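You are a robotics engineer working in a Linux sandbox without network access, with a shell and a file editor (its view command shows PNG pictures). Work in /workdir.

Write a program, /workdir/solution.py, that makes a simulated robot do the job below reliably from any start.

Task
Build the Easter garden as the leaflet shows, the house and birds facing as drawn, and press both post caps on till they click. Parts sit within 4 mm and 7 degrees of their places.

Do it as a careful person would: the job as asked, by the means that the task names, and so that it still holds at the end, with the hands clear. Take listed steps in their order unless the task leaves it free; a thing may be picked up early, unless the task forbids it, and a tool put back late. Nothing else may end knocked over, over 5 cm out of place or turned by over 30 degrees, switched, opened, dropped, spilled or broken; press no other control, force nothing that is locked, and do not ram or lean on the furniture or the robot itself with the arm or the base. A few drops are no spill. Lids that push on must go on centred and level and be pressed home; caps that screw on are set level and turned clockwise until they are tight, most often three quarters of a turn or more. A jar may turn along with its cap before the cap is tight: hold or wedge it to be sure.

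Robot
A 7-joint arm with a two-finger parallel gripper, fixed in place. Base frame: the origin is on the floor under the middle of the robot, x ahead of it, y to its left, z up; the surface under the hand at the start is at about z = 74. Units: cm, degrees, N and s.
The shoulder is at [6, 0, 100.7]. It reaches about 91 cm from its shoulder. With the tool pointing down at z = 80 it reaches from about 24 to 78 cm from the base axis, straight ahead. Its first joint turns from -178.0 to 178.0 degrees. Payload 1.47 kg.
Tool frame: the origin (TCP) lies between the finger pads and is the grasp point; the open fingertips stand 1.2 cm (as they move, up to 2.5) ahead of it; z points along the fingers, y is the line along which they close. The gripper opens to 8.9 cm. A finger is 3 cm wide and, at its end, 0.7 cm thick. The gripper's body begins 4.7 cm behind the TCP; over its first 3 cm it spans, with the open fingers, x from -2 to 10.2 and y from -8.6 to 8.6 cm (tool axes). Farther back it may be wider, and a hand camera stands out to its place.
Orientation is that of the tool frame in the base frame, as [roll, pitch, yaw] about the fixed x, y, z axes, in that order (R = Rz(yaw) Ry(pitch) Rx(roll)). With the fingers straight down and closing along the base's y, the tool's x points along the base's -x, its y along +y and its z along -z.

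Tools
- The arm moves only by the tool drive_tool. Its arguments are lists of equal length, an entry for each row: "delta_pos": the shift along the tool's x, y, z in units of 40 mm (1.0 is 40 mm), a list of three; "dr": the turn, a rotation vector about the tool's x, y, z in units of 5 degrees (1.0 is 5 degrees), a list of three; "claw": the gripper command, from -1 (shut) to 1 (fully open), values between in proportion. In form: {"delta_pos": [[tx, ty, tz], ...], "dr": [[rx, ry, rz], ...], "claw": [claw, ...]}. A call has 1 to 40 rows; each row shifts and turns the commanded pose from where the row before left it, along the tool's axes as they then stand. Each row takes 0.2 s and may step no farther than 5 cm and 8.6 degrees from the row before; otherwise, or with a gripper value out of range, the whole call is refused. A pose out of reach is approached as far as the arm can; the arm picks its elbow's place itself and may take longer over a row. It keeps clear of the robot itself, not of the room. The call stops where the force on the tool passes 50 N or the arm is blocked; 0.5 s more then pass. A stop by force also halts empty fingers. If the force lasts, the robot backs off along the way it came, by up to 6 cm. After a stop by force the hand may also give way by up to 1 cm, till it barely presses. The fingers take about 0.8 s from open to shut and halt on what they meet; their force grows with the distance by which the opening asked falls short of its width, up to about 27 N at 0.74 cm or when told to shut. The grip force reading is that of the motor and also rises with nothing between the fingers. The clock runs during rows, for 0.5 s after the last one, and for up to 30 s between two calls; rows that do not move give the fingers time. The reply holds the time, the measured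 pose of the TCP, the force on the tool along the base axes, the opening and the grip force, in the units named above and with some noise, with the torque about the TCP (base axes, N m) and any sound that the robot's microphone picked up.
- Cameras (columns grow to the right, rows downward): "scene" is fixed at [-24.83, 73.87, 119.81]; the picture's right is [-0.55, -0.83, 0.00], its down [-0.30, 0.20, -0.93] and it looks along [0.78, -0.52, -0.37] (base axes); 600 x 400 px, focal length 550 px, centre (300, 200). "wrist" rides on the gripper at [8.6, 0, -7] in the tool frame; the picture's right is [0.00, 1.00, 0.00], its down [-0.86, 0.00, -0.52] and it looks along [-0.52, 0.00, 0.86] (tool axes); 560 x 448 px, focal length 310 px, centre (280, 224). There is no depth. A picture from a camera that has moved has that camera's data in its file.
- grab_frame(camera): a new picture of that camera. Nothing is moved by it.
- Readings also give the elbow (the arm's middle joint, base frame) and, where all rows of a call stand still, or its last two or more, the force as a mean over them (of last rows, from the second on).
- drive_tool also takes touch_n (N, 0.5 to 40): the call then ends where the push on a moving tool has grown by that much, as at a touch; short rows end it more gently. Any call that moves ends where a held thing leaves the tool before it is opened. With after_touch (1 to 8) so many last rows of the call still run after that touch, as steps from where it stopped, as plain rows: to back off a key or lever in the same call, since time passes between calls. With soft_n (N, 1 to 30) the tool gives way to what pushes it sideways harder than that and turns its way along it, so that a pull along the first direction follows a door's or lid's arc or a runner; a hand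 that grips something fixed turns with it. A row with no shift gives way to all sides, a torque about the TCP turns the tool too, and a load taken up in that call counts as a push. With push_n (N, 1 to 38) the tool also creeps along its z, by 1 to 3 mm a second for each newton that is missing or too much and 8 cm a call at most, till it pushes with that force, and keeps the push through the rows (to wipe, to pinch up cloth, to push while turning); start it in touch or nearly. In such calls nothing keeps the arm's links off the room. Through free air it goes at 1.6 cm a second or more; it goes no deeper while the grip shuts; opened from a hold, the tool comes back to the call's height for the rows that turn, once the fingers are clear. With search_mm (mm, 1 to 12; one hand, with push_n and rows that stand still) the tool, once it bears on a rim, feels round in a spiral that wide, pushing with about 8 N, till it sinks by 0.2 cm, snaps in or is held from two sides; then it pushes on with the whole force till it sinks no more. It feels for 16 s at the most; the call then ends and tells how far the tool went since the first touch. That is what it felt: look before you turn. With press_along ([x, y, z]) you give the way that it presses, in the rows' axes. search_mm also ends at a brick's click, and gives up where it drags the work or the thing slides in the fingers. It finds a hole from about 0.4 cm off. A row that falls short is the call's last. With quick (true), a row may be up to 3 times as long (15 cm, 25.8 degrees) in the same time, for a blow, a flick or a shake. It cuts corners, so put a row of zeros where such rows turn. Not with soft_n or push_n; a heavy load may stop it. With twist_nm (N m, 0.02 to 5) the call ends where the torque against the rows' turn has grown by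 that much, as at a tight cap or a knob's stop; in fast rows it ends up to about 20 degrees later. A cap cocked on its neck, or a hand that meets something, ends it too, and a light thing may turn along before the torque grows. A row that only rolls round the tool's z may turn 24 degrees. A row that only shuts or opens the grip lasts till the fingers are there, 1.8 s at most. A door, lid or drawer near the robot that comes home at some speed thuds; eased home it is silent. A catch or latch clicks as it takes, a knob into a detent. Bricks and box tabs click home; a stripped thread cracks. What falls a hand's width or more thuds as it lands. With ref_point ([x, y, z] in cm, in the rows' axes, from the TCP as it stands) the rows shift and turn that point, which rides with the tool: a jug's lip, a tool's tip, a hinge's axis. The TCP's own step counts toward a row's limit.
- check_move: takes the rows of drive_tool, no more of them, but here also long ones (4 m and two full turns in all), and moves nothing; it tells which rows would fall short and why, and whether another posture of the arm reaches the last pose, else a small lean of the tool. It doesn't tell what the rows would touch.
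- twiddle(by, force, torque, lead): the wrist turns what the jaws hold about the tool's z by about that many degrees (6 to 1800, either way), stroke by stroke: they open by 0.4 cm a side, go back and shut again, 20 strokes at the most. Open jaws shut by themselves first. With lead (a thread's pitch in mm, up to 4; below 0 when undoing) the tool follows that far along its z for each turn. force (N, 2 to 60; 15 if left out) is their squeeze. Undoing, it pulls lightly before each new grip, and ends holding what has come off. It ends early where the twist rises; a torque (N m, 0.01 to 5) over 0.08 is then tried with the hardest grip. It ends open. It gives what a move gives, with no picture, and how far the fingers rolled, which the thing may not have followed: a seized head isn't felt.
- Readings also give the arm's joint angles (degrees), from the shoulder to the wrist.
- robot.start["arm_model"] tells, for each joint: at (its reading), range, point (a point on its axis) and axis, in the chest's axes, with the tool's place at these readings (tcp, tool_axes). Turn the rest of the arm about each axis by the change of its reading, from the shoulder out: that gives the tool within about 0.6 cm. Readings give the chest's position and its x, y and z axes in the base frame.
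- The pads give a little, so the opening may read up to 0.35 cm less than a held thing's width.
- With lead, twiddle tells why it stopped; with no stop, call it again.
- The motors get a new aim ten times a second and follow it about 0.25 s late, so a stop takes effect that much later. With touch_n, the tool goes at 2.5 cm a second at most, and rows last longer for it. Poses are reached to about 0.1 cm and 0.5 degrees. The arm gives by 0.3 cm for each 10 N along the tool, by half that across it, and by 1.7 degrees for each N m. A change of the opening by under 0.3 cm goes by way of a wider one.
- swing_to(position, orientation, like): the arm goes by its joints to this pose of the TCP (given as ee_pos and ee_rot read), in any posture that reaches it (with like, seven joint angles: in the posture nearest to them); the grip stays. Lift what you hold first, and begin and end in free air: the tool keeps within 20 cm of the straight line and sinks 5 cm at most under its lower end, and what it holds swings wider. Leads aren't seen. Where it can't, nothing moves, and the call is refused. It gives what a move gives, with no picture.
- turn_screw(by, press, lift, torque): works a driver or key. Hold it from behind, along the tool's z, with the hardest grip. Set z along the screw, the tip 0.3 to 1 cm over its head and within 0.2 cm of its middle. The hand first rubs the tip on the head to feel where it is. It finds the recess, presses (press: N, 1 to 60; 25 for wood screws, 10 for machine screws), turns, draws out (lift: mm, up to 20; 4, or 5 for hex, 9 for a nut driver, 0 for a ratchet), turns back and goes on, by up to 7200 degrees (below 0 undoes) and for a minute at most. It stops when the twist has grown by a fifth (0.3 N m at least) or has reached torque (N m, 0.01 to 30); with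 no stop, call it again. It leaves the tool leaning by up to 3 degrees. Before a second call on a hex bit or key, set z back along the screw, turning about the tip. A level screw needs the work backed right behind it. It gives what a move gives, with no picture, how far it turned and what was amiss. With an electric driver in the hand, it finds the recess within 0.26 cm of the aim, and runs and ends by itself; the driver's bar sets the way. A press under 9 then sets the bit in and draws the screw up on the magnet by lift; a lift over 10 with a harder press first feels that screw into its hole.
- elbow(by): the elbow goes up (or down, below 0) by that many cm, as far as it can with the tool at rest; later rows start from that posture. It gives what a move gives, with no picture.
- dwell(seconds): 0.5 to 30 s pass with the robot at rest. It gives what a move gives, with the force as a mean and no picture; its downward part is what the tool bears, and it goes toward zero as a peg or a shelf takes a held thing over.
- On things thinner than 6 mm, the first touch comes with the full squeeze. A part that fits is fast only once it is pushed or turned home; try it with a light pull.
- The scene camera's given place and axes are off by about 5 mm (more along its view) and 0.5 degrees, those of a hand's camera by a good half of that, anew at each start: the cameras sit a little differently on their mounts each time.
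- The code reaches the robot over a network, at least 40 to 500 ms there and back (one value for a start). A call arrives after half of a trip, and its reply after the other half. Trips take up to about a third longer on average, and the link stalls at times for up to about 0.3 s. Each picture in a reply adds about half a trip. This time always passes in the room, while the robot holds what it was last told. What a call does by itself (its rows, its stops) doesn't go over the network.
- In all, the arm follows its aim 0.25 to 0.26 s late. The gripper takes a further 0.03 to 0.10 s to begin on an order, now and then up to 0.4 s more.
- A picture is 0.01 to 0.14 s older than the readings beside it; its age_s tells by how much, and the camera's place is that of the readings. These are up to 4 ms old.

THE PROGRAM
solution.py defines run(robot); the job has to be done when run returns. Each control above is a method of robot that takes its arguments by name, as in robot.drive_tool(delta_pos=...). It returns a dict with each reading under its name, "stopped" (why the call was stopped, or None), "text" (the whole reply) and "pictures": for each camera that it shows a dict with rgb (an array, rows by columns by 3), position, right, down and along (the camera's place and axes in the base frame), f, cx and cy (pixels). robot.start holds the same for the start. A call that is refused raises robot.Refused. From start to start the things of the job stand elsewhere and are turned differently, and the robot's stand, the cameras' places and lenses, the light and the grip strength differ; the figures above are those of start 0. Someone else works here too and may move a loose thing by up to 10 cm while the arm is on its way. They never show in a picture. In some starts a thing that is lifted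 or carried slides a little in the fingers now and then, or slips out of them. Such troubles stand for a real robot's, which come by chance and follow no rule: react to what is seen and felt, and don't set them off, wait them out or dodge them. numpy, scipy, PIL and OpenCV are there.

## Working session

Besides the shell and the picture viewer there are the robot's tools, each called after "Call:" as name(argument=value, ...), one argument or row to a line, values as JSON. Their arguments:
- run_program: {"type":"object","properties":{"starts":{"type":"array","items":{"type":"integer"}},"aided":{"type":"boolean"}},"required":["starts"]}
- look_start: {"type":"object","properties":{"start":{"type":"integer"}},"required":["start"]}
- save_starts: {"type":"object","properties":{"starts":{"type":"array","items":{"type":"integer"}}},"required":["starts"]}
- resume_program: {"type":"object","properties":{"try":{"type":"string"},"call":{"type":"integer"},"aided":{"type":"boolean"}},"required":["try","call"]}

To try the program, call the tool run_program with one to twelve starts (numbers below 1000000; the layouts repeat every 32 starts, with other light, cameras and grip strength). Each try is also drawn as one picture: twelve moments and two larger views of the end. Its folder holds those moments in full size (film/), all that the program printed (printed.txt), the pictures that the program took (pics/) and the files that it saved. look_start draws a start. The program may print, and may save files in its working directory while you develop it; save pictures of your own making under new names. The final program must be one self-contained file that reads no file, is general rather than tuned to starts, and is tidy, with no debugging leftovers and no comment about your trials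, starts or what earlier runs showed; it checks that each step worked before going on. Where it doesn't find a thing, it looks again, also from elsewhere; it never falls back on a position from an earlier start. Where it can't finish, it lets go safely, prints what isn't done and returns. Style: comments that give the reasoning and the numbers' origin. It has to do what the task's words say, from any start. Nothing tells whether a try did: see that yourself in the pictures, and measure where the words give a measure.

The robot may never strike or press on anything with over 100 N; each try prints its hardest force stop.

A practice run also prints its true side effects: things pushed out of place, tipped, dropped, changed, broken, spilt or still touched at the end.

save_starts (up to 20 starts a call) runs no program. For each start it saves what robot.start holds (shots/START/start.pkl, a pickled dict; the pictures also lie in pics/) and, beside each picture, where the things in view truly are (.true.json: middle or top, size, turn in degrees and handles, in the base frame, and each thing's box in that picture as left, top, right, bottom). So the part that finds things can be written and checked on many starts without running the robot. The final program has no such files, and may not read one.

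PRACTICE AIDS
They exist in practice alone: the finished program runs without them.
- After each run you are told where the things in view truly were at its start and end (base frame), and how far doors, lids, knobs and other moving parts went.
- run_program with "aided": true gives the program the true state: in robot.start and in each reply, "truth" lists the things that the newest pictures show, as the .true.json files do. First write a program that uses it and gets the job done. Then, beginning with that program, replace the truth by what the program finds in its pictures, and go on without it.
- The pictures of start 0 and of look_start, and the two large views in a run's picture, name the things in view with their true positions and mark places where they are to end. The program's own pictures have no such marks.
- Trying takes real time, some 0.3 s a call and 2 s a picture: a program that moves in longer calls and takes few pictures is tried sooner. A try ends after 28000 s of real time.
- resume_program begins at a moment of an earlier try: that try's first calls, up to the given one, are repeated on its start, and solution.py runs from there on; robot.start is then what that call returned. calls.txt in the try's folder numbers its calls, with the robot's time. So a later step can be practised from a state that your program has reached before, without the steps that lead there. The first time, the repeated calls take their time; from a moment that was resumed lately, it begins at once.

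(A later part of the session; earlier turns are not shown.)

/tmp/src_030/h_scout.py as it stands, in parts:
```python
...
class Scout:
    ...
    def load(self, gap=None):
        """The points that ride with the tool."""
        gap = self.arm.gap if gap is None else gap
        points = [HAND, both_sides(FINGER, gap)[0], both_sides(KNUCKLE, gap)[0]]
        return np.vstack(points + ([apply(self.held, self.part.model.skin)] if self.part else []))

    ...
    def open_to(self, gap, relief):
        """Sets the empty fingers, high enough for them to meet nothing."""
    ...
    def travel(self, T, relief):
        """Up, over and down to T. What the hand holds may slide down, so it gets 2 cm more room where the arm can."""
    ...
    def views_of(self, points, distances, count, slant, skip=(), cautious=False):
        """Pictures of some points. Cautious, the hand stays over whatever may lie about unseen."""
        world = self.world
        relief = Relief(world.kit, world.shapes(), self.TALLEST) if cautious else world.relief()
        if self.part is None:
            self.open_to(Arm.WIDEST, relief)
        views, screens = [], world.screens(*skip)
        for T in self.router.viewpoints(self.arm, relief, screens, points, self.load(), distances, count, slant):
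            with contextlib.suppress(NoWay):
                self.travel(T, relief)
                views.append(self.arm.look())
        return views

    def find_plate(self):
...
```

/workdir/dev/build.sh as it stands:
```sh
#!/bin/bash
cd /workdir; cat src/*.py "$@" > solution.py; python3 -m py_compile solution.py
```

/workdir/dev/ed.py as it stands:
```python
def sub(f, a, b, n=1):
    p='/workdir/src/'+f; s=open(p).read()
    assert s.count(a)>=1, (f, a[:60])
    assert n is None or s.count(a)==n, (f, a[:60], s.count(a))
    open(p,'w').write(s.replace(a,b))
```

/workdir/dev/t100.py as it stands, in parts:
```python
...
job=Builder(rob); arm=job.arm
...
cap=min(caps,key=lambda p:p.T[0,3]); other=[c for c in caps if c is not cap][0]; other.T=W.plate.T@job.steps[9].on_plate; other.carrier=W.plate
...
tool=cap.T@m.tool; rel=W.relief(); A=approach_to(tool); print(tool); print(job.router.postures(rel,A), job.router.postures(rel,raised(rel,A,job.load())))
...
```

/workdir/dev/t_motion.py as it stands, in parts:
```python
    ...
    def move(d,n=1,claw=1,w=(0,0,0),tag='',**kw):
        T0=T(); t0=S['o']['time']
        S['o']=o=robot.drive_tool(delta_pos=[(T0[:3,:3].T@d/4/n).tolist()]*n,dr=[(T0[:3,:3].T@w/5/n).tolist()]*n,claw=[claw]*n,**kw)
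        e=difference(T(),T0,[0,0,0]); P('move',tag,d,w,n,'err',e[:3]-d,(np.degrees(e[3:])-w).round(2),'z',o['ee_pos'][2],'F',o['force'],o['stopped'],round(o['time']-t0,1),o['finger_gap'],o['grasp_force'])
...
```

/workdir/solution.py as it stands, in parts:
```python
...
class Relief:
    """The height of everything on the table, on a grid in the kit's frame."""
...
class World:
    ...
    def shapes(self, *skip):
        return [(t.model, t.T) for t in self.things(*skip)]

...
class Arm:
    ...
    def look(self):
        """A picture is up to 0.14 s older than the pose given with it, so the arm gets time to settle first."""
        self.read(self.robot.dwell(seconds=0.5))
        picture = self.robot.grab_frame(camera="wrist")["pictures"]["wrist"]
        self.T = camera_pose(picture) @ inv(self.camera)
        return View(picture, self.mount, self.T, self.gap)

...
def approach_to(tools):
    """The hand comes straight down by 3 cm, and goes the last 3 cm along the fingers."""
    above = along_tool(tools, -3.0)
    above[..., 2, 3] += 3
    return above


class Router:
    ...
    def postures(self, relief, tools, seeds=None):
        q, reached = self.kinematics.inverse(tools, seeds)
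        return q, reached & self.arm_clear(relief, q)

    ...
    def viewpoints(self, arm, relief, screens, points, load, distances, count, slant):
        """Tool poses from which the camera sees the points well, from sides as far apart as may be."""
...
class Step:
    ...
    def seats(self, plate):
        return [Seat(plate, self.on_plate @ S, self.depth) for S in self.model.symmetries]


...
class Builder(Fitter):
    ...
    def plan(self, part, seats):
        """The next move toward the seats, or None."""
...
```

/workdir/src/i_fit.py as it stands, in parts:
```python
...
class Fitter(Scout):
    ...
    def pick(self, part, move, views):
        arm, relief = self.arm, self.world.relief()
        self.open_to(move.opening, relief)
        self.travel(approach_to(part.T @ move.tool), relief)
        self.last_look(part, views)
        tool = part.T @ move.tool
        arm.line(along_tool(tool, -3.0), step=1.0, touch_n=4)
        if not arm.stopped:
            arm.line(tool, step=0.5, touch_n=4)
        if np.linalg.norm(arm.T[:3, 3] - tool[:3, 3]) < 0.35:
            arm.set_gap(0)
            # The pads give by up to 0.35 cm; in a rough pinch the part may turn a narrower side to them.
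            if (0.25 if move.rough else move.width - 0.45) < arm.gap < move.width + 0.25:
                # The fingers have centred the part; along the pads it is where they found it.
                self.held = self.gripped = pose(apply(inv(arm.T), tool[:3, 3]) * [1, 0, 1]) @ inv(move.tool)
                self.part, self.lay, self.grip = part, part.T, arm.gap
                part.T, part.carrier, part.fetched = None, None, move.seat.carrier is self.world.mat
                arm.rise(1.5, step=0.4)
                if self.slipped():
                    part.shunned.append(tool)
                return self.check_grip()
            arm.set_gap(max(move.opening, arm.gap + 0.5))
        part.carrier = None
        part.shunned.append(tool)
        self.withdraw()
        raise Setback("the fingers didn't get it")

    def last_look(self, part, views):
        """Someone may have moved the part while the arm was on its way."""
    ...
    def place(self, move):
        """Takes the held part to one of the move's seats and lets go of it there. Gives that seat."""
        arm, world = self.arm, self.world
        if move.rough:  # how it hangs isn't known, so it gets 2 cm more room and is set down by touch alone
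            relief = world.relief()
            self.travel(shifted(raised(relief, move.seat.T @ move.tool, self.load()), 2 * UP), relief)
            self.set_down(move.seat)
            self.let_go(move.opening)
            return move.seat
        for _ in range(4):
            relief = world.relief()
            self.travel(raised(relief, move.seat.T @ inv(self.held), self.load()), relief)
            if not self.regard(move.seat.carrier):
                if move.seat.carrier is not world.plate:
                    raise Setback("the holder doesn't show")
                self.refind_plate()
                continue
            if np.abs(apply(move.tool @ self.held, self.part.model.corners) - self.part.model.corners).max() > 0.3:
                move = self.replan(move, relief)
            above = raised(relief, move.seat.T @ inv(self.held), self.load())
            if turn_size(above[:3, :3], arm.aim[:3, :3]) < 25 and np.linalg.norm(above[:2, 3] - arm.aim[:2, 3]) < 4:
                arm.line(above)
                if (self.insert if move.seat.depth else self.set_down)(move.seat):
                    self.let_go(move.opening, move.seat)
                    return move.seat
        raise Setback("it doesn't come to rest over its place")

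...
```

```bash
cd /workdir/dev; cp ../solution.py solution_run032.py; cat > e200.py <<'E'
from ed import sub
sub('i_fit.py','''        self.open_to(move.opening, relief)
        self.travel(approach_to(part.T @ move.tool), relief)
        self.last_look(part, views)
''','''        self.open_to(move.opening, relief)
        try:
            self.travel(approach_to(part.T @ move.tool), relief)
        except NoWay:
            part.shunned.append(part.T @ move.tool)
            raise
        self.last_look(part, views)
''')
sub('h_scout.py','''        for T in self.router.viewpoints(self.arm, relief, screens, points, self.load(), distances, count, slant):
            with contextlib.suppress(NoWay):
                self.travel(T, relief)
                views.append(self.arm.look())
        return views
''','''        spare = 2  # viewpoints to fall back on where the arm can't get to one
        for T in self.router.viewpoints(arm, relief, screens, points, self.load(), distances, count + spare, slant):
            if len(views) < count:
                with contextlib.suppress(NoWay):
                    self.travel(T, relief)
                    views.append(arm.look())
        return views
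''')
sub('h_scout.py','''        world = self.world
        relief = Relief(world.kit, world.shapes(), self.TALLEST) if cautious else world.relief()
''','''        arm, world = self.arm, self.world
        relief = Relief(world.kit, world.shapes(), self.TALLEST) if cautious else world.relief()
''')
E
PYTHONPATH=. python3 e200.py; awk 'length>120' ../src/*.py | wc -l
cat >> t100.py <<'E'
for k in range(3):
    cap.shunned.append(cap.T@m.tool); t=time.time(); m=job.plan(cap,job.steps[10].seats(W.plate)); tool=cap.T@m.tool
    print('plan',round(time.time()-t),m.cost,m.risk,m.seat.carrier.name,m.rough,tool[:3,2],job.router.postures(rel,approach_to(tool))[0].round())
E
OMP_NUM_THREADS=1 python3 -W ignore t100.py | tail -3
```

```text
0
plan 59 0.10621275956739536 0.09087351579526039 mat True [ 0.02   0.06  -0.998] [[ 91.  -3.   0. 147.  -2.  33. -54.]]
plan 54 0.2002030630364123 0.0844555630018733 mat True [ 0.047  0.074 -0.996] [[ 92.  -4.   0. 148.  -5.  32. 117.]]
plan 47 0.05152761929141578 0.029065530768385237 mat True [ 0.049 -0.052 -0.997] [[ 92.   1.  -0. 141.  -4.  42.  61.]]
```

```bash
cd /workdir; sed -n 1,45p src/a_geom.py; grep -n "#" src/a_geom.py src/b_kit.py src/d_vision.py src/e_find.py | cut -c1-200 | sed 's/^src.//' | awk -F'#' '{print $2}' | grep -v "^ ---" | head -120
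```

```text
"""Builds the Easter garden in the leaflet's order.

The plate and the loose parts are found by their paints and measured by fitting their outlines to
wrist-camera pictures. For each part a grasp is planned that suits both where it lies and where it
goes; where there is none, it is first stood in a holder or turned on the mat. Over its hole the
part is looked at in the fingers, felt in with light dabs, and looked at again once it is let go.
After any setback the hand is emptied and the step starts again from new pictures.
"""
import contextlib
import copy
import functools
import itertools
import re

import cv2
import numpy as np
from scipy.optimize import least_squares
from scipy.spatial import ConvexHull, cKDTree
from scipy.spatial.transform import Rotation

# ---------------------------------------------------------------------------------------------
# Poses (4 x 4 matrices, cm) and convex solids
# ---------------------------------------------------------------------------------------------

X_AXIS, Y_AXIS, UP = np.eye(3)


def unit(v):
    v = np.asarray(v, float)
    return v / np.maximum(np.linalg.norm(v, axis=-1, keepdims=True), 1e-12)


def turn(axis, degrees):
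    return Rotation.from_rotvec(unit(axis) * np.radians(degrees)).as_matrix()


def turn_between(a, b):
    """The shortest rotation that takes direction a to direction b."""
    axis = np.cross(a, b)
    if np.linalg.norm(axis) < 1e-9:
        axis = np.cross(a, [0.6, 0.48, 0.64])
    return turn(axis, angle(a, b))


def angle(a, b):
 Poses (4 x 4 matrices, cm) and convex solids
 so many turns stand for all those of a round part
 of 0, 1 and 4 degrees, every way
 The kit. Its sizes and paints were measured from camera pictures of the parts.
 The kit's frame lies on the mat under the middle of the rail: x runs along the fence to the
 right, y away from the robot. The plate's frame is the same, 15 cm farther back. A part's frame
 has its origin at the foot and z up.
 length of the pegs under the parts
 depth of the holes, which pickets and stems go into fully
 its chamfered end doesn't show
 two half ellipses that meet at the widest place
 A post is 1.6 cm square, but its rounded edges draw its outline in.
 either side may be up
 The leaflet leans back on a foot 19 cm deep; the wedge takes in every lean from 58 to 70 degrees.
 Pictures, and fitting a model's outline to the edges in them
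 0 where edges don't count
 The grain makes slopes of about 4 levels a pixel; from 19 on an edge counts in full.
 px; neighbouring samples err together, so each counts less than its own scatter says
 a held part is so near that the model's own errors show
 the mount's error, as the robot's sheet gives it
 px
 Finding things by their paint
 from the robot's sheet; the plate's fit gives the exact height
 The outline fits either way round; the holes tell the back from the front.
 Hue (degrees) and saturation, the scatter along and across the saturation's direction, and the
 brightness as a multiple of the mat's with the scatter of its logarithm. The mat is taken as grey.
 lit only by the table beside it
 log density of a colour that nothing explains, on the scale of Evidence.likeness
 no pixel counts for more than this, for or against
 Dark pixels are grainy, and a clipped channel bends the hue.
 Beyond the table lie the grey floor and the robot's stand. Bare wood shines, up to a clipped white.
 A door or an eye may lie in its middle, and glare on the table has the like all round.
 in doubt, it lies on the ground
 half of them start on the ground
 their paints tell little (much like wood, finely striped), but their edges do
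 a sheen on the table may pass for a plain white part, but hardly from two sides
 until none of them is better
 its long edges fit as well when it is shifted along them, or end for end
 flat pads don't square these
 Unless it shows plainly, the part stayed as it was.
 cm down and aside, degrees turned and rolled
 a hole right behind the foot would pass for it
 by the pick's own error
 these can also spin between the pads
 each point counts alike, however many views show it
```

```bash
cd /workdir; ./dev/build.sh; grep -c "development hooks" solution.py; md5sum solution.py
```

```text
0
b6f5de6b3900315d496a9dcef39113e4  solution.py
```

Call:
run_program(
  starts=[28,29,30,31],
)

```text
start 28: the program ran to its end; ended at 1649 s after 1021 calls; force stops 0; side effects: none; picture: runs/034_start28/film.png
truly, at the start (base frame, cm): fence picket middle [27.2, 60.5, 78.6], turned -45.0 degrees; fence picket middle [30.8, 56.9, 78.6], turned -45.0 degrees; fence picket middle [34.3, 53.4, 78.6], turned -45.0 degrees; fence picket middle [22.3, 55.5, 78.6], turned -45.0 degrees; fence picket middle [25.8, 52.0, 78.6], turned -45.0 degrees; fence picket middle [29.3, 48.4, 78.6], turned -45.0 degrees; fence post middle [18.7, 48.4, 78.0], turned -45.0 degrees; fence post middle [23.3, 43.8, 78.0], turned -45.0 degrees; fence rail middle [33.9, 24.0, 75.8], turned -45.0 degrees; hen house middle [69.4, 14.5, 77.4], turned 101.0 degrees; hen house roof middle [54.5, -4.3, 76.0], turned -164.0 degrees; wooden tulip middle [71.2, 3.0, 75.0], turned 73.0 degrees; wooden tulip middle [48.7, 15.7, 75.3], turned -1.0 degrees; wooden hen middle [61.2, 22.3, 77.7], turned -131.0 degrees; peg chick middle [38.4, 7.6, 76.7], turned 66.0 degrees; peg chick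 middle [80.7, 8.3, 76.7], turned -20.0 degrees
truly, at the end (base frame, cm): fence picket middle [54.6, 32.6, 79.3], turned 135.0 degrees; fence picket middle [52.1, 35.0, 79.3], turned 135.0 degrees; fence picket middle [49.7, 37.4, 79.3], turned 135.0 degrees; fence picket middle [47.3, 39.8, 79.3], turned 135.0 degrees; fence picket middle [44.9, 42.2, 79.3], turned -45.0 degrees; fence picket middle [42.5, 44.6, 79.3], turned -45.0 degrees; fence post middle [57.0, 30.1, 78.7], turned -135.0 degrees; fence post middle [40.1, 47.1, 78.7], turned -45.0 degrees; fence rail middle [48.6, 38.6, 80.6], turned -45.0 degrees; hen house middle [38.2, 41.3, 78.9], turned -45.0 degrees; hen house roof middle [38.2, 41.3, 82.6], turned -45.0 degrees; wooden tulip middle [48.8, 32.1, 79.0], turned 174.0 degrees; wooden tulip middle [51.1, 29.8, 79.0], turned -137.0 degrees; wooden tulip middle [53.4, 27.4, 79.0], turned -155.0 degrees; wooden hen middle [44.3, 35.2, 78.6], turned -46.0 degrees; peg chick middle [43.6, 28.9, 78.2], turned -45.0 degrees
The post: the arm stopped: the held thing left the tool; the commanded pose is now the measured one.
Setting it down: it slipped out of the fingers.
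The house: the arm stopped: the held thing left the tool; the commanded pose is now the measured one.
Setting it down: it slipped out of the fingers.
The roof: the arm stopped: the held thing left the tool; the commanded pose is now the measured one.
Setting it down: it slipped out of the fingers.
The garden is built, and both caps have clicked.

start 29: the program ran to its end; ended at 1784 s after 1085 calls; force stops 0; side effects: none; picture: runs/034_start29/film.png
truly, at the start (base frame, cm): fence picket middle [30.8, 64.0, 78.6], turned -45.0 degrees; fence picket middle [34.3, 60.5, 78.6], turned -45.0 degrees; fence picket middle [37.8, 56.9, 78.6], turned -45.0 degrees; fence picket middle [25.8, 59.0, 78.6], turned -45.0 degrees; fence picket middle [29.3, 55.5, 78.6], turned -45.0 degrees; fence picket middle [32.9, 52.0, 78.6], turned -45.0 degrees; fence post middle [22.3, 52.0, 78.0], turned -45.0 degrees; fence post middle [26.9, 47.4, 78.0], turned -45.0 degrees; fence rail middle [37.5, 27.6, 75.8], turned -45.0 degrees; hen house middle [54.2, 6.5, 78.0], turned -72.0 degrees; hen house roof middle [43.8, 11.6, 76.0], turned -85.0 degrees; wooden tulip middle [65.0, 25.4, 75.3], turned -125.0 degrees; wooden tulip middle [70.5, 5.8, 75.1], turned -118.0 degrees; wooden tulip middle [60.4, 16.7, 75.9], turned 73.0 degrees; wooden hen middle [83.5, 16.5, 77.1], turned 73.0 degrees; peg chick middle [62.3, -0.5, 77.3], turned -147.0 degrees
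truly, at the end (base frame, cm): fence picket middle [58.1, 36.1, 79.3], turned 135.0 degrees; fence picket middle [55.7, 38.5, 79.3], turned 135.0 degrees; fence picket middle [53.3, 40.9, 79.3], turned 135.0 degrees; fence picket middle [50.9, 43.3, 79.3], turned 135.0 degrees; fence picket middle [48.5, 45.8, 79.3], turned -45.0 degrees; fence picket middle [46.1, 48.2, 79.3], turned -45.0 degrees; fence post middle [60.6, 33.6, 78.7], turned -45.0 degrees; fence post middle [43.6, 50.7, 78.7], turned -45.0 degrees; fence rail middle [52.1, 42.1, 80.6], turned -45.0 degrees; hen house middle [41.8, 44.9, 78.9], turned -44.0 degrees; hen house roof middle [41.7, 44.9, 82.6], turned -44.0 degrees; wooden tulip middle [52.3, 35.6, 79.0], turned -122.0 degrees; wooden tulip middle [54.7, 33.3, 79.0], turned 135.0 degrees; wooden tulip middle [57.1, 31.1, 79.0], turned -147.0 degrees; wooden hen middle [47.8, 38.8, 78.6], turned -45.0 degrees; peg chick middle [47.1, 32.4, 78.2], turned -45.0 degrees
The hen: the arm stopped: the held thing left the tool; the commanded pose is now the measured one.
Setting it down: it slipped out of the fingers.
The garden is built, and both caps have clicked.

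start 30: the program ran to its end; ended at 1400 s after 854 calls; force stops 0; side effects: none; picture: runs/034_start30/film.png
truly, at the start (base frame, cm): fence picket middle [27.2, 67.5, 78.6], turned -45.0 degrees; fence picket middle [30.8, 64.0, 78.6], turned -45.0 degrees; fence picket middle [34.3, 60.5, 78.6], turned -45.0 degrees; fence picket middle [22.3, 62.6, 78.6], turned -45.0 degrees; fence picket middle [25.8, 59.0, 78.6], turned -45.0 degrees; fence picket middle [29.3, 55.5, 78.6], turned -45.0 degrees; fence post middle [18.7, 55.5, 78.0], turned -45.0 degrees; fence post middle [23.3, 50.9, 78.0], turned -45.0 degrees; fence rail middle [33.9, 31.1, 75.8], turned -45.0 degrees; hen house middle [51.8, 5.2, 78.0], turned -111.0 degrees; hen house roof middle [46.0, 14.8, 76.0], turned -66.0 degrees; wooden tulip middle [47.8, 23.1, 75.3], turned -97.0 degrees; wooden tulip middle [73.0, 14.2, 75.0], turned -5.0 degrees; wooden tulip middle [35.5, 20.8, 75.0], turned -70.0 degrees; wooden hen middle [67.8, 8.3, 77.1], turned 98.0 degrees; peg chick middle [63.5, 24.6, 77.3], turned -134.0 degrees
truly, at the end (base frame, cm): fence picket middle [54.5, 39.7, 79.3], turned 135.0 degrees; fence picket middle [52.1, 42.1, 79.3], turned 135.0 degrees; fence picket middle [49.7, 44.5, 79.3], turned -45.0 degrees; fence picket middle [47.3, 46.9, 79.3], turned -45.0 degrees; fence picket middle [44.9, 49.3, 79.3], turned -45.0 degrees; fence picket middle [42.5, 51.8, 79.3], turned -45.0 degrees; fence post middle [57.0, 37.2, 78.7], turned -45.0 degrees; fence post middle [40.0, 54.2, 78.7], turned 45.0 degrees; fence rail middle [48.5, 45.7, 80.6], turned -45.0 degrees; hen house middle [38.2, 48.4, 78.9], turned -45.0 degrees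; hen house roof middle [38.2, 48.4, 82.6], turned 135.0 degrees; wooden tulip middle [48.8, 39.2, 79.0], turned -155.0 degrees; wooden tulip middle [51.1, 36.9, 79.0], turned -154.0 degrees; wooden tulip middle [53.5, 34.5, 79.0], turned -163.0 degrees; wooden hen middle [44.2, 42.4, 78.6], turned -45.0 degrees; peg chick middle [37.6, 41.6, 78.2], turned -45.0 degrees
The garden is built, and both caps have clicked.

start 31: the program ran to its end; ended at 1588 s after 869 calls; force stops 0; side effects: none; picture: runs/034_start31/film.png
truly, at the start (base frame, cm): fence picket middle [57.0, 28.5, 78.6], turned -90.0 degrees; fence picket middle [57.0, 23.5, 78.6], turned -90.0 degrees; fence picket middle [57.0, 18.5, 78.6], turned -90.0 degrees; fence picket middle [50.0, 28.5, 78.6], turned -90.0 degrees; fence picket middle [50.0, 23.5, 78.6], turned -90.0 degrees; fence picket middle [50.0, 18.5, 78.6], turned -90.0 degrees; fence post middle [42.5, 26.0, 78.0], turned -90.0 degrees; fence post middle [42.5, 19.5, 78.0], turned -90.0 degrees; fence rail middle [36.0, -2.0, 75.8], turned -90.0 degrees; hen house middle [45.7, -27.0, 78.2], turned 151.0 degrees; hen house roof middle [31.8, -35.7, 76.0], turned 125.0 degrees; wooden tulip middle [60.4, -32.2, 75.3], turned 178.0 degrees; wooden tulip middle [33.7, -19.8, 75.3], turned 92.0 degrees; wooden tulip middle [31.5, -1.6, 75.3], turned -178.0 degrees; wooden hen middle [74.1, -34.7, 77.1], turned -130.0 degrees; peg chick middle [60.0, -45.0, 76.7], turned -69.0 degrees
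truly, at the end (base frame, cm): fence picket middle [56.6, -10.5, 79.3], turned 90.0 degrees; fence picket middle [56.6, -7.1, 79.3], turned 90.0 degrees; fence picket middle [56.6, -3.7, 79.3], turned 90.0 degrees; fence picket middle [56.6, -0.3, 79.3], turned 90.0 degrees; fence picket middle [56.6, 3.1, 79.3], turned -90.0 degrees; fence picket middle [56.6, 6.5, 79.3], turned -90.0 degrees; fence post middle [56.6, -14.0, 78.7], turned -90.0 degrees; fence post middle [56.7, 10.0, 78.7], turned -90.0 degrees; fence rail middle [56.7, -2.1, 80.6], turned -90.0 degrees; hen house middle [51.3, 7.2, 78.9], turned -90.0 degrees; hen house roof middle [51.3, 7.2, 82.6], turned -90.0 degrees; wooden tulip middle [52.2, -6.8, 79.0], turned -178.0 degrees; wooden tulip middle [52.2, -10.1, 79.0], turned -175.0 degrees; wooden tulip middle [52.2, -13.4, 79.0], turned 166.0 degrees; wooden hen middle [51.2, -1.4, 78.6], turned -90.0 degrees; peg chick middle [46.2, -5.4, 78.2], turned -91.0 degrees
The garden is built, and both caps have clicked.
```

View /workdir/runs/034_start28/film.png

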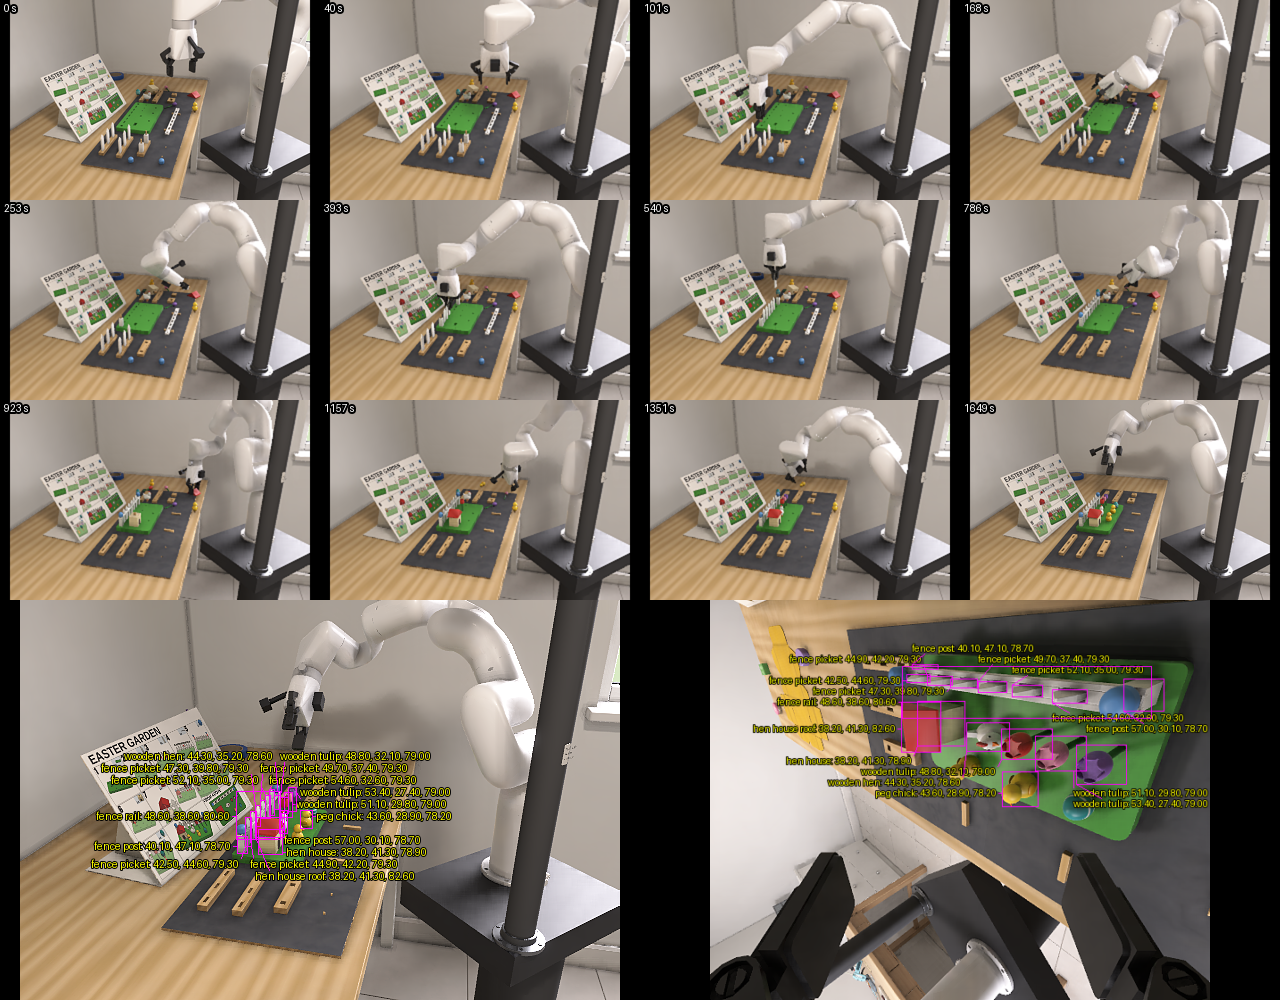

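View /workdir/runs/034_start29/film.png

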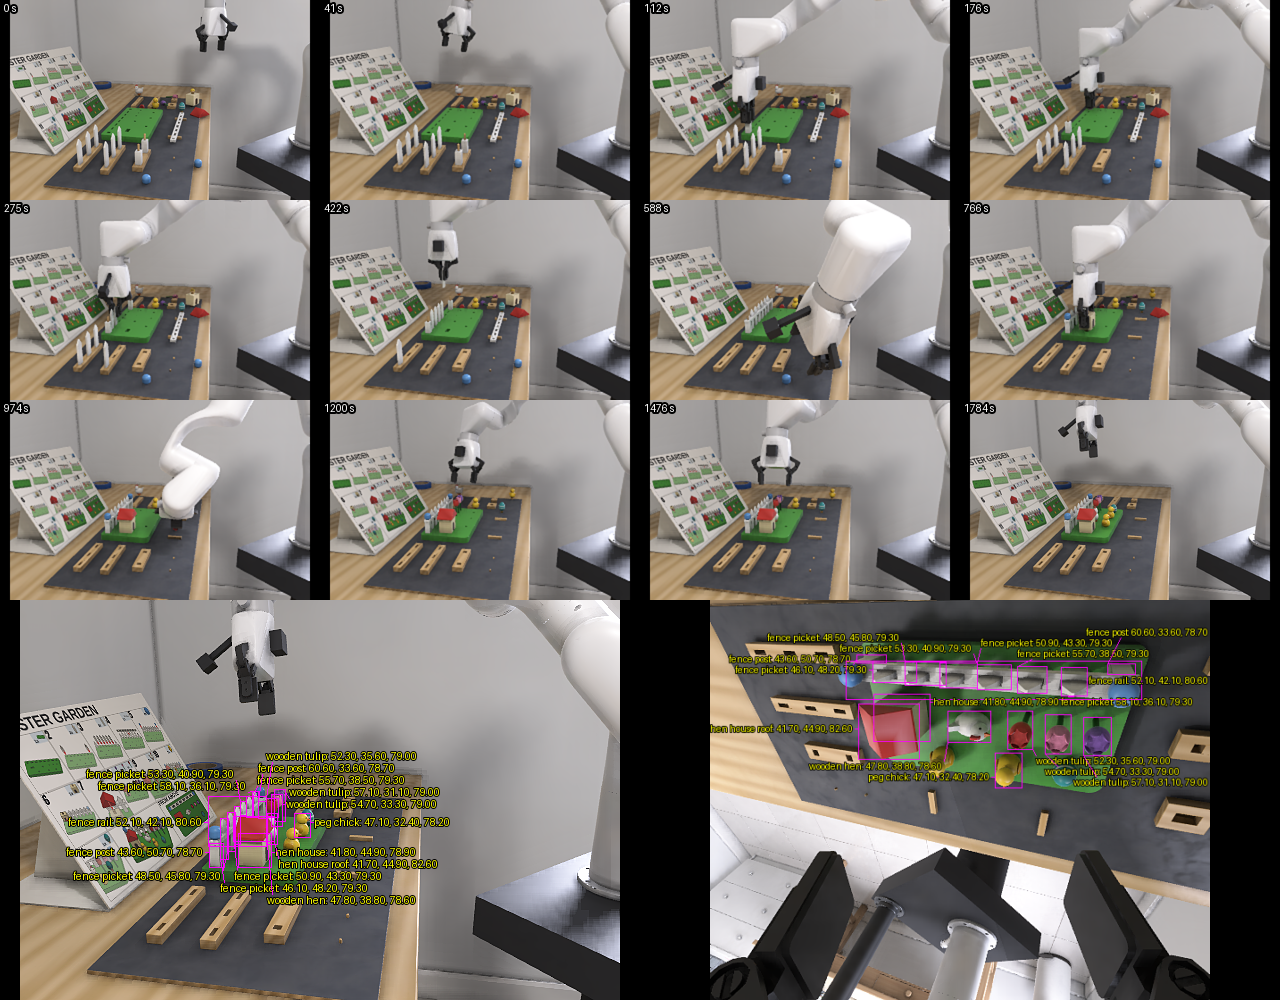

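View /workdir/runs/034_start30/film.png

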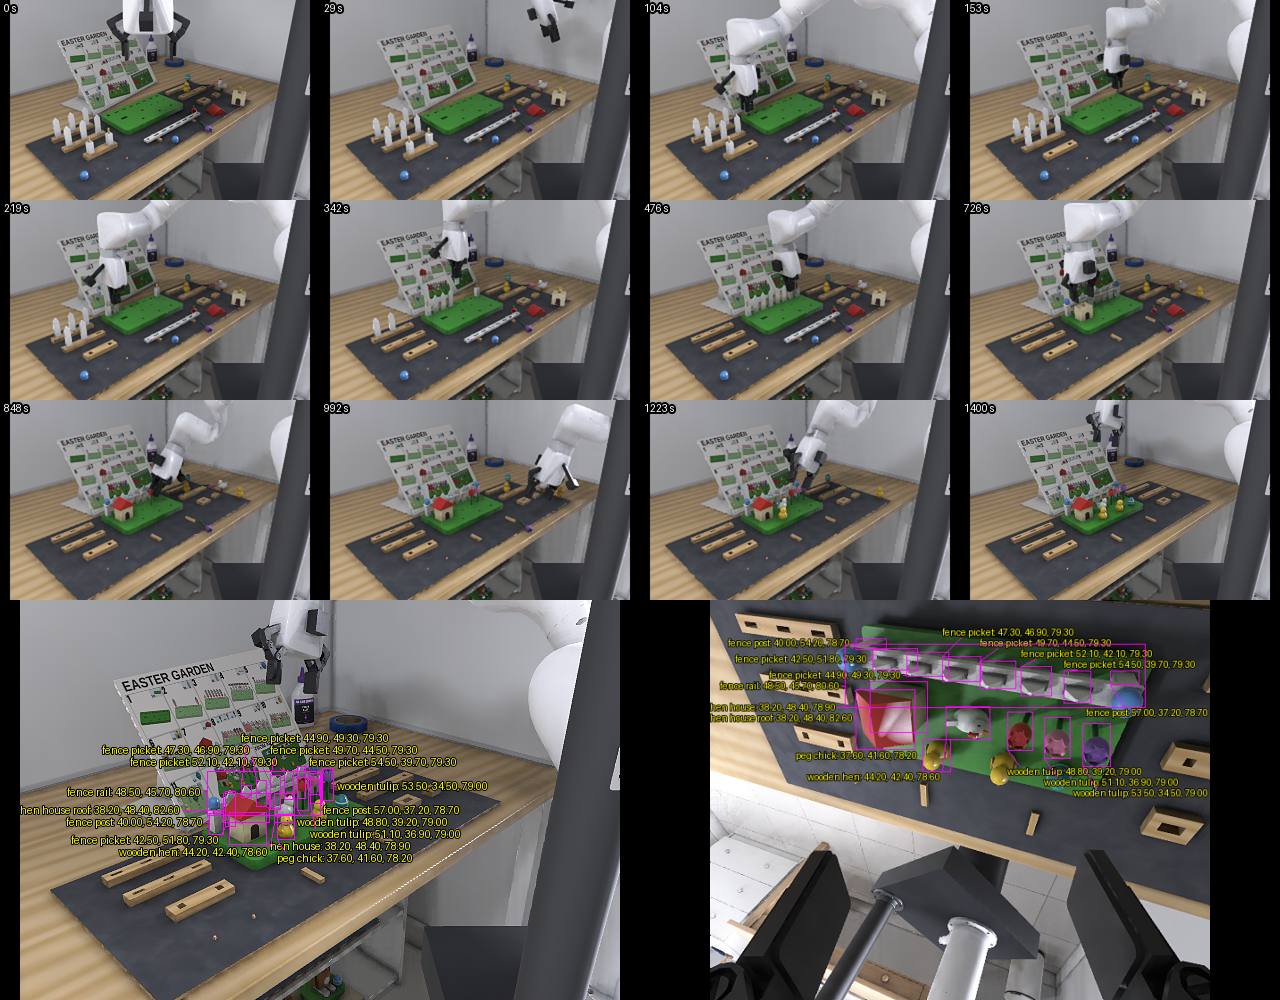

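View /workdir/runs/034_start31/film.png

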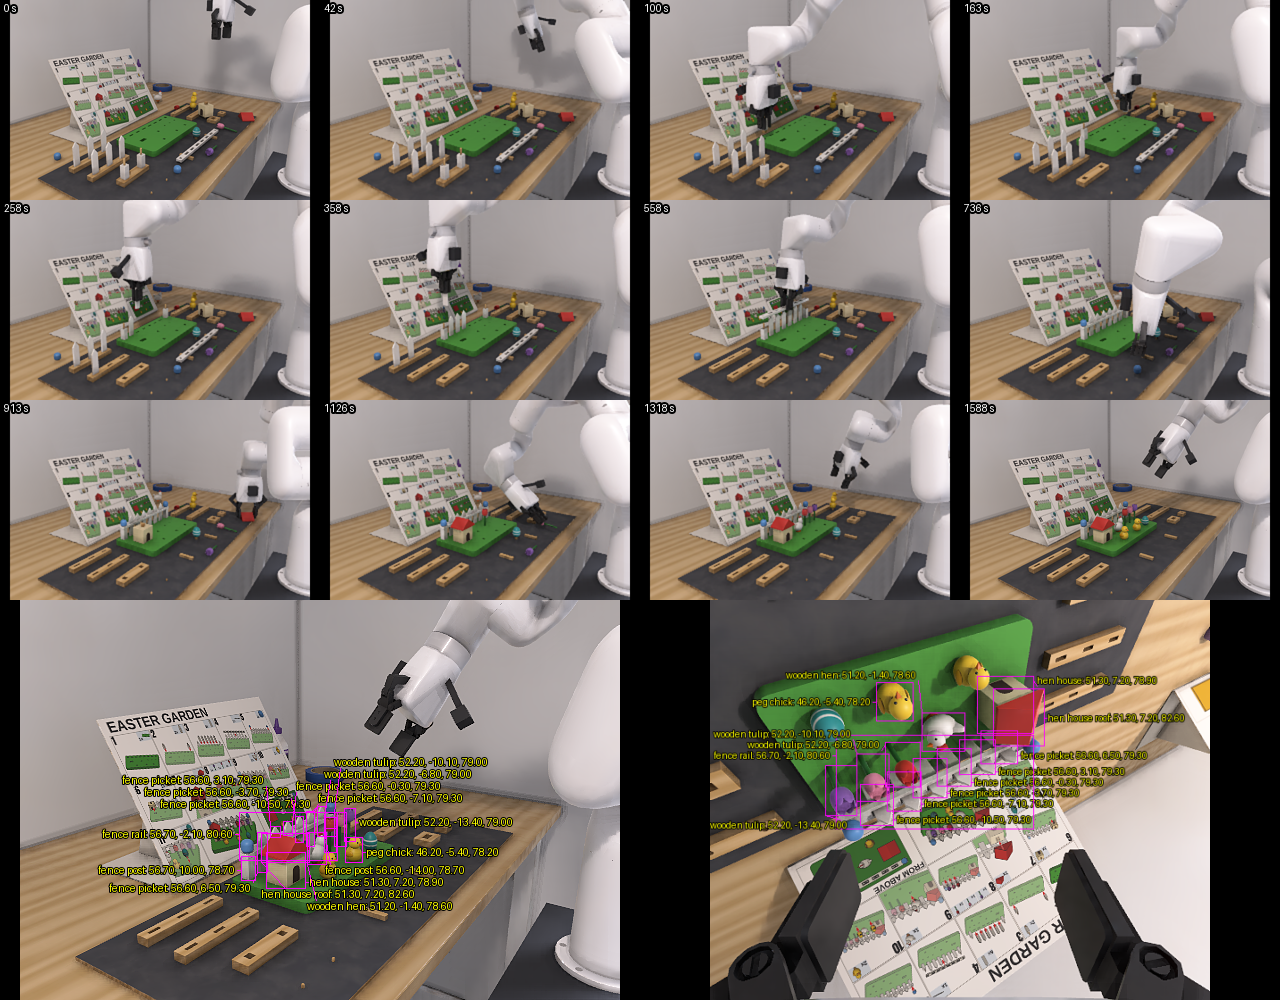

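Call:
run_program(
  starts=[56,44,45,46,47,48],
)

```text
start 56: the program ran to its end; ended at 1488 s after 949 calls; force stops 0; side effects: none; picture: runs/035_start56/film.png
truly, at the start (base frame, cm): fence picket middle [30.8, 56.9, 78.6], turned -45.0 degrees; fence picket middle [34.3, 53.4, 78.6], turned -45.0 degrees; fence picket middle [37.8, 49.9, 78.6], turned -45.0 degrees; fence picket middle [25.8, 52.0, 78.6], turned -45.0 degrees; fence picket middle [29.3, 48.4, 78.6], turned -45.0 degrees; fence picket middle [32.9, 44.9, 78.6], turned -45.0 degrees; fence post middle [22.3, 44.9, 78.0], turned -45.0 degrees; fence post middle [26.9, 40.3, 78.0], turned -45.0 degrees; fence rail middle [37.5, 20.5, 75.8], turned -45.0 degrees; hen house middle [30.1, 19.6, 78.0], turned 133.0 degrees; hen house roof middle [33.8, 13.4, 75.9], turned -131.0 degrees; wooden tulip middle [55.5, -3.8, 75.3], turned 75.0 degrees; wooden tulip middle [75.7, -1.4, 74.7], turned 30.0 degrees; wooden tulip middle [82.6, 18.3, 74.7], turned -2.0 degrees; wooden hen middle [66.9, -3.1, 77.7], turned 137.0 degrees; peg chick middle [84.1, 3.2, 76.7], turned -173.0 degrees
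truly, at the end (base frame, cm): fence picket middle [58.1, 29.1, 79.3], turned 135.0 degrees; fence picket middle [55.7, 31.5, 79.3], turned 135.0 degrees; fence picket middle [53.3, 33.9, 79.3], turned 135.0 degrees; fence picket middle [50.9, 36.3, 79.3], turned 135.0 degrees; fence picket middle [48.5, 38.7, 79.3], turned 135.0 degrees; fence picket middle [46.1, 41.1, 79.3], turned -45.0 degrees; fence post middle [60.6, 26.6, 78.7], turned -45.0 degrees; fence post middle [43.6, 43.6, 78.7], turned 45.0 degrees; fence rail middle [52.1, 35.1, 80.6], turned -45.0 degrees; hen house middle [41.8, 37.8, 78.9], turned -45.0 degrees; hen house roof middle [41.8, 37.8, 82.6], turned -45.0 degrees; wooden tulip middle [52.4, 28.6, 79.0], turned -154.0 degrees; wooden tulip middle [54.7, 26.3, 79.0], turned -162.0 degrees; wooden tulip middle [57.0, 23.9, 79.0], turned -133.0 degrees; wooden hen middle [47.8, 31.7, 78.6], turned -45.0 degrees; peg chick middle [47.2, 25.3, 78.2], turned -46.0 degrees
The cap: no way there.
The garden is built, and both caps have clicked.

start 44: the program ran to its end; ended at 1665 s after 972 calls; force stops 0; side effects: none; picture: runs/035_start44/film.png
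truly, at the start (base frame, cm): fence picket middle [34.3, 60.5, 78.6], turned -45.0 degrees; fence picket middle [37.8, 56.9, 78.6], turned -45.0 degrees; fence picket middle [41.4, 53.4, 78.6], turned -45.0 degrees; fence picket middle [29.3, 55.5, 78.6], turned -45.0 degrees; fence picket middle [32.9, 52.0, 78.6], turned -45.0 degrees; fence picket middle [36.4, 48.4, 78.6], turned -45.0 degrees; fence post middle [25.8, 48.4, 78.0], turned -45.0 degrees; fence post middle [30.4, 43.8, 78.0], turned -45.0 degrees; fence rail middle [41.0, 24.0, 75.8], turned -45.0 degrees; hen house middle [61.1, 17.8, 78.0], turned -124.0 degrees; hen house roof middle [38.0, 15.9, 75.9], turned -138.0 degrees; wooden tulip middle [65.0, 22.4, 75.3], turned 87.0 degrees; wooden tulip middle [66.8, -1.9, 75.3], turned -129.0 degrees; wooden tulip middle [45.0, 11.5, 75.3], turned 43.0 degrees; wooden hen middle [81.4, 11.5, 77.7], turned 150.0 degrees; peg chick middle [76.9, 6.1, 77.3], turned 40.0 degrees
truly, at the end (base frame, cm): fence picket middle [61.6, 32.5, 79.3], turned 135.0 degrees; fence picket middle [59.2, 34.9, 79.3], turned 135.0 degrees; fence picket middle [56.8, 37.4, 79.3], turned 135.0 degrees; fence picket middle [54.4, 39.8, 79.3], turned 135.0 degrees; fence picket middle [52.0, 42.2, 79.3], turned 135.0 degrees; fence picket middle [49.6, 44.6, 79.3], turned -45.0 degrees; fence post middle [64.1, 30.1, 78.7], turned -45.0 degrees; fence post middle [47.2, 47.1, 78.7], turned 45.0 degrees; fence rail middle [55.6, 38.6, 80.6], turned -45.0 degrees; hen house middle [45.3, 41.3, 78.9], turned -45.0 degrees; hen house roof middle [45.2, 41.3, 82.6], turned -45.0 degrees; wooden tulip middle [56.0, 32.1, 79.0], turned -146.0 degrees; wooden tulip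 middle [58.2, 29.6, 79.0], turned 169.0 degrees; wooden tulip middle [60.5, 27.4, 79.0], turned -135.0 degrees; wooden hen middle [51.3, 35.2, 78.6], turned -45.0 degrees; peg chick middle [44.7, 34.5, 78.2], turned -45.0 degrees
The cap: the arm stopped: the held thing left the tool; the commanded pose is now the measured one.
Setting it down: it slipped out of the fingers.
The chick: it sits too badly in the fingers.
The garden is built, and both caps have clicked.

start 45: the program ran to its end; ended at 2172 s after 1386 calls; force stops 0; side effects: none; picture: runs/035_start45/film.png
truly, at the start (base frame, cm): fence picket middle [34.3, 60.5, 78.6], turned -45.0 degrees; fence picket middle [37.8, 56.9, 78.6], turned -45.0 degrees; fence picket middle [41.4, 53.4, 78.6], turned -45.0 degrees; fence picket middle [29.3, 55.5, 78.6], turned -45.0 degrees; fence picket middle [32.9, 52.0, 78.6], turned -45.0 degrees; fence picket middle [36.4, 48.4, 78.6], turned -45.0 degrees; fence post middle [25.8, 48.4, 78.0], turned -45.0 degrees; fence post middle [30.4, 43.8, 78.0], turned -45.0 degrees; fence rail middle [41.0, 24.0, 75.8], turned -45.0 degrees; hen house middle [70.3, 9.4, 77.4], turned -77.0 degrees; hen house roof middle [50.0, 7.8, 76.0], turned 147.0 degrees; wooden tulip middle [64.5, 24.9, 75.3], turned 147.0 degrees; wooden tulip middle [69.9, 23.1, 75.9], turned -119.0 degrees; wooden tulip middle [84.0, 4.6, 74.7], turned -104.0 degrees; wooden hen middle [68.6, 1.9, 77.7], turned 90.0 degrees; peg chick middle [62.7, -2.0, 77.3], turned -95.0 degrees
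truly, at the end (base frame, cm): fence picket middle [61.8, 33.0, 79.3], turned 136.0 degrees; fence picket middle [59.4, 35.4, 79.3], turned 136.0 degrees; fence picket middle [56.9, 37.7, 79.3], turned 136.0 degrees; fence picket middle [54.4, 40.1, 79.3], turned 136.0 degrees; fence picket middle [52.0, 42.4, 79.3], turned 136.0 degrees; fence picket middle [49.5, 44.7, 79.3], turned -44.0 degrees; fence post middle [64.3, 30.6, 78.7], turned -134.0 degrees; fence post middle [47.0, 47.2, 78.7], turned -44.0 degrees; fence rail middle [55.7, 38.9, 80.6], turned -44.0 degrees; hen house middle [45.2, 41.3, 78.9], turned -44.0 degrees; hen house roof middle [45.2, 41.3, 82.6], turned -44.0 degrees; wooden tulip middle [56.2, 32.4, 79.0], turned -167.0 degrees; wooden tulip middle [58.5, 30.1, 79.0], turned -17.0 degrees; wooden tulip middle [60.9, 27.8, 79.0], turned -159.0 degrees; wooden hen middle [51.5, 35.4, 78.6], turned -43.0 degrees; peg chick middle [50.9, 29.0, 78.2], turned -43.0 degrees
The picket: the arm stopped: the held thing left the tool; the commanded pose is now the measured one.
Setting it down: it slipped out of the fingers.
The picket: it doesn't stand in its place.
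The cap: it isn't where it was.
The house: it didn't go in.
The pink tulip: the arm stopped: the held thing left the tool; the commanded pose is now the measured one.
Setting it down: it slipped out of the fingers.
The pink tulip: it slipped out of the fingers.
The chick: it sits too badly in the fingers.
The garden is built, and both caps have clicked.

start 46: the program ran to its end; ended at 1878 s after 990 calls; force stops 0; side effects: none; picture: runs/035_start46/film.png
truly, at the start (base frame, cm): fence picket middle [52.0, 23.5, 78.6], turned -90.0 degrees; fence picket middle [52.0, 18.5, 78.6], turned -90.0 degrees; fence picket middle [52.0, 13.5, 78.6], turned -90.0 degrees; fence picket middle [45.0, 23.5, 78.6], turned -90.0 degrees; fence picket middle [45.0, 18.5, 78.6], turned -90.0 degrees; fence picket middle [45.0, 13.5, 78.6], turned -90.0 degrees; fence post middle [37.5, 21.0, 78.0], turned -90.0 degrees; fence post middle [37.5, 14.5, 78.0], turned -90.0 degrees; fence rail middle [31.0, -7.0, 75.8], turned -90.0 degrees; hen house middle [42.6, -28.9, 77.6], turned -90.0 degrees; hen house roof middle [28.7, -24.7, 76.0], turned -7.0 degrees; wooden tulip middle [49.6, -39.7, 75.3], turned 42.0 degrees; wooden tulip middle [23.7, -37.8, 75.0], turned -150.0 degrees; wooden tulip middle [29.3, -45.8, 75.1], turned -119.0 degrees; wooden hen middle [63.3, -38.6, 77.1], turned -52.0 degrees; peg chick middle [22.1, -8.8, 76.7], turned 103.0 degrees
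truly, at the end (base frame, cm): fence picket middle [51.7, -15.6, 79.3], turned 90.0 degrees; fence picket middle [51.7, -12.1, 79.3], turned 90.0 degrees; fence picket middle [51.7, -8.8, 79.3], turned 90.0 degrees; fence picket middle [51.7, -5.3, 79.3], turned 90.0 degrees; fence picket middle [51.7, -1.9, 79.3], turned 90.0 degrees; fence picket middle [51.7, 1.4, 79.3], turned -90.0 degrees; fence post middle [51.7, -19.1, 78.7], turned -90.0 degrees; fence post middle [51.7, 5.0, 78.7], turned -89.0 degrees; fence rail middle [51.7, -7.1, 80.6], turned -90.0 degrees; hen house middle [46.3, 2.2, 78.9], turned -90.0 degrees; hen house roof middle [46.3, 2.2, 82.6], turned 90.0 degrees; wooden tulip middle [47.3, -11.8, 79.0], turned 166.0 degrees; wooden tulip middle [47.3, -15.1, 79.0], turned 163.0 degrees; wooden tulip middle [47.3, -18.4, 79.0], turned 152.0 degrees; wooden hen middle [46.3, -6.4, 78.6], turned -90.0 degrees; peg chick middle [41.3, -10.4, 78.2], turned -93.0 degrees
The garden is built, and both caps have clicked.

start 47: the program ran to its end; ended at 1685 s after 1078 calls; force stops 0; side effects: none; picture: runs/035_start47/film.png
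truly, at the start (base frame, cm): fence picket middle [57.0, 23.5, 78.6], turned -90.0 degrees; fence picket middle [57.0, 18.5, 78.6], turned -90.0 degrees; fence picket middle [57.0, 13.5, 78.6], turned -90.0 degrees; fence picket middle [50.0, 23.5, 78.6], turned -90.0 degrees; fence picket middle [50.0, 18.5, 78.6], turned -90.0 degrees; fence picket middle [50.0, 13.5, 78.6], turned -90.0 degrees; fence post middle [42.5, 21.0, 78.0], turned -90.0 degrees; fence post middle [42.5, 14.5, 78.0], turned -90.0 degrees; fence rail middle [36.0, -7.0, 75.8], turned -90.0 degrees; hen house middle [70.0, -34.4, 77.4], turned -156.0 degrees; hen house roof middle [35.3, -43.4, 76.0], turned -94.0 degrees; wooden tulip middle [33.8, -22.6, 75.3], turned 46.0 degrees; wooden tulip middle [49.0, -45.6, 75.2], turned 113.0 degrees; wooden tulip middle [40.6, -20.9, 75.3], turned -92.0 degrees; wooden hen middle [53.3, -37.6, 77.7], turned -123.0 degrees; peg chick middle [29.7, -36.8, 77.3], turned 161.0 degrees
truly, at the end (base frame, cm): fence picket middle [56.6, -15.5, 79.3], turned 90.0 degrees; fence picket middle [56.6, -12.1, 79.3], turned 90.0 degrees; fence picket middle [56.6, -8.7, 79.3], turned 90.0 degrees; fence picket middle [56.6, -5.3, 79.3], turned 90.0 degrees; fence picket middle [56.6, -1.9, 79.3], turned 90.0 degrees; fence picket middle [56.6, 1.5, 79.3], turned -90.0 degrees; fence post middle [56.7, -19.0, 78.7], turned 180.0 degrees; fence post middle [56.6, 5.0, 78.7], turned 0.0 degrees; fence rail middle [56.7, -7.0, 80.6], turned -90.0 degrees; hen house middle [51.2, 2.2, 78.9], turned -90.0 degrees; hen house roof middle [51.2, 2.2, 82.6], turned 90.0 degrees; wooden tulip middle [52.2, -11.8, 79.0], turned 179.0 degrees; wooden tulip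 middle [52.3, -15.1, 79.0], turned 176.0 degrees; wooden tulip middle [52.2, -18.3, 79.0], turned 176.0 degrees; wooden hen middle [51.3, -6.4, 78.6], turned -90.0 degrees; peg chick middle [46.2, -10.4, 78.2], turned -92.0 degrees
The cap: it didn't go in.
The garden is built, and both caps have clicked.

start 48: the program ran to its end; ended at 1568 s after 983 calls; force stops 0; side effects: none; picture: runs/035_start48/film.png
truly, at the start (base frame, cm): fence picket middle [16.6, 71.1, 78.6], turned -45.0 degrees; fence picket middle [20.2, 67.5, 78.6], turned -45.0 degrees; fence picket middle [23.7, 64.0, 78.6], turned -45.0 degrees; fence picket middle [11.7, 66.1, 78.6], turned -45.0 degrees; fence picket middle [15.2, 62.6, 78.6], turned -45.0 degrees; fence picket middle [18.7, 59.0, 78.6], turned -45.0 degrees; fence post middle [8.1, 59.0, 78.0], turned -45.0 degrees; fence post middle [12.7, 54.4, 78.0], turned -45.0 degrees; fence rail middle [23.3, 34.6, 75.8], turned -45.0 degrees; hen house middle [22.3, 23.4, 77.4], turned 134.0 degrees; hen house roof middle [33.0, 17.2, 76.0], turned 57.0 degrees; wooden tulip middle [40.3, 9.6, 75.0], turned -52.0 degrees; wooden tulip middle [64.6, 34.0, 75.0], turned 148.0 degrees; wooden tulip middle [45.8, 16.8, 75.3], turned -12.0 degrees; wooden hen middle [65.0, 24.5, 77.7], turned 148.0 degrees; peg chick middle [63.4, 35.8, 75.4], turned -9.0 degrees
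truly, at the end (base frame, cm): fence picket middle [43.9, 43.2, 79.3], turned -45.0 degrees; fence picket middle [41.5, 45.6, 79.3], turned -45.0 degrees; fence picket middle [39.1, 48.0, 79.3], turned -45.0 degrees; fence picket middle [36.7, 50.5, 79.3], turned -45.0 degrees; fence picket middle [34.3, 52.8, 79.3], turned -45.0 degrees; fence picket middle [31.9, 55.3, 79.3], turned -45.0 degrees; fence post middle [46.4, 40.8, 78.7], turned 45.0 degrees; fence post middle [29.4, 57.7, 78.7], turned -45.0 degrees; fence rail middle [37.9, 49.2, 80.6], turned -45.0 degrees; hen house middle [27.5, 51.9, 78.9], turned -45.0 degrees; hen house roof middle [27.5, 52.0, 82.6], turned 135.0 degrees; wooden tulip middle [38.1, 42.8, 79.0], turned 77.0 degrees; wooden tulip middle [40.5, 40.4, 79.0], turned -163.0 degrees; wooden tulip middle [42.8, 38.1, 79.0], turned -172.0 degrees; wooden hen middle [33.6, 45.9, 78.6], turned -45.0 degrees; peg chick middle [27.0, 45.2, 78.2], turned -45.0 degrees
The chick: the arm stopped: the held thing left the tool; the commanded pose is now the measured one.
Setting it down: it slipped out of the fingers.
The garden is built, and both caps have clicked.
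```

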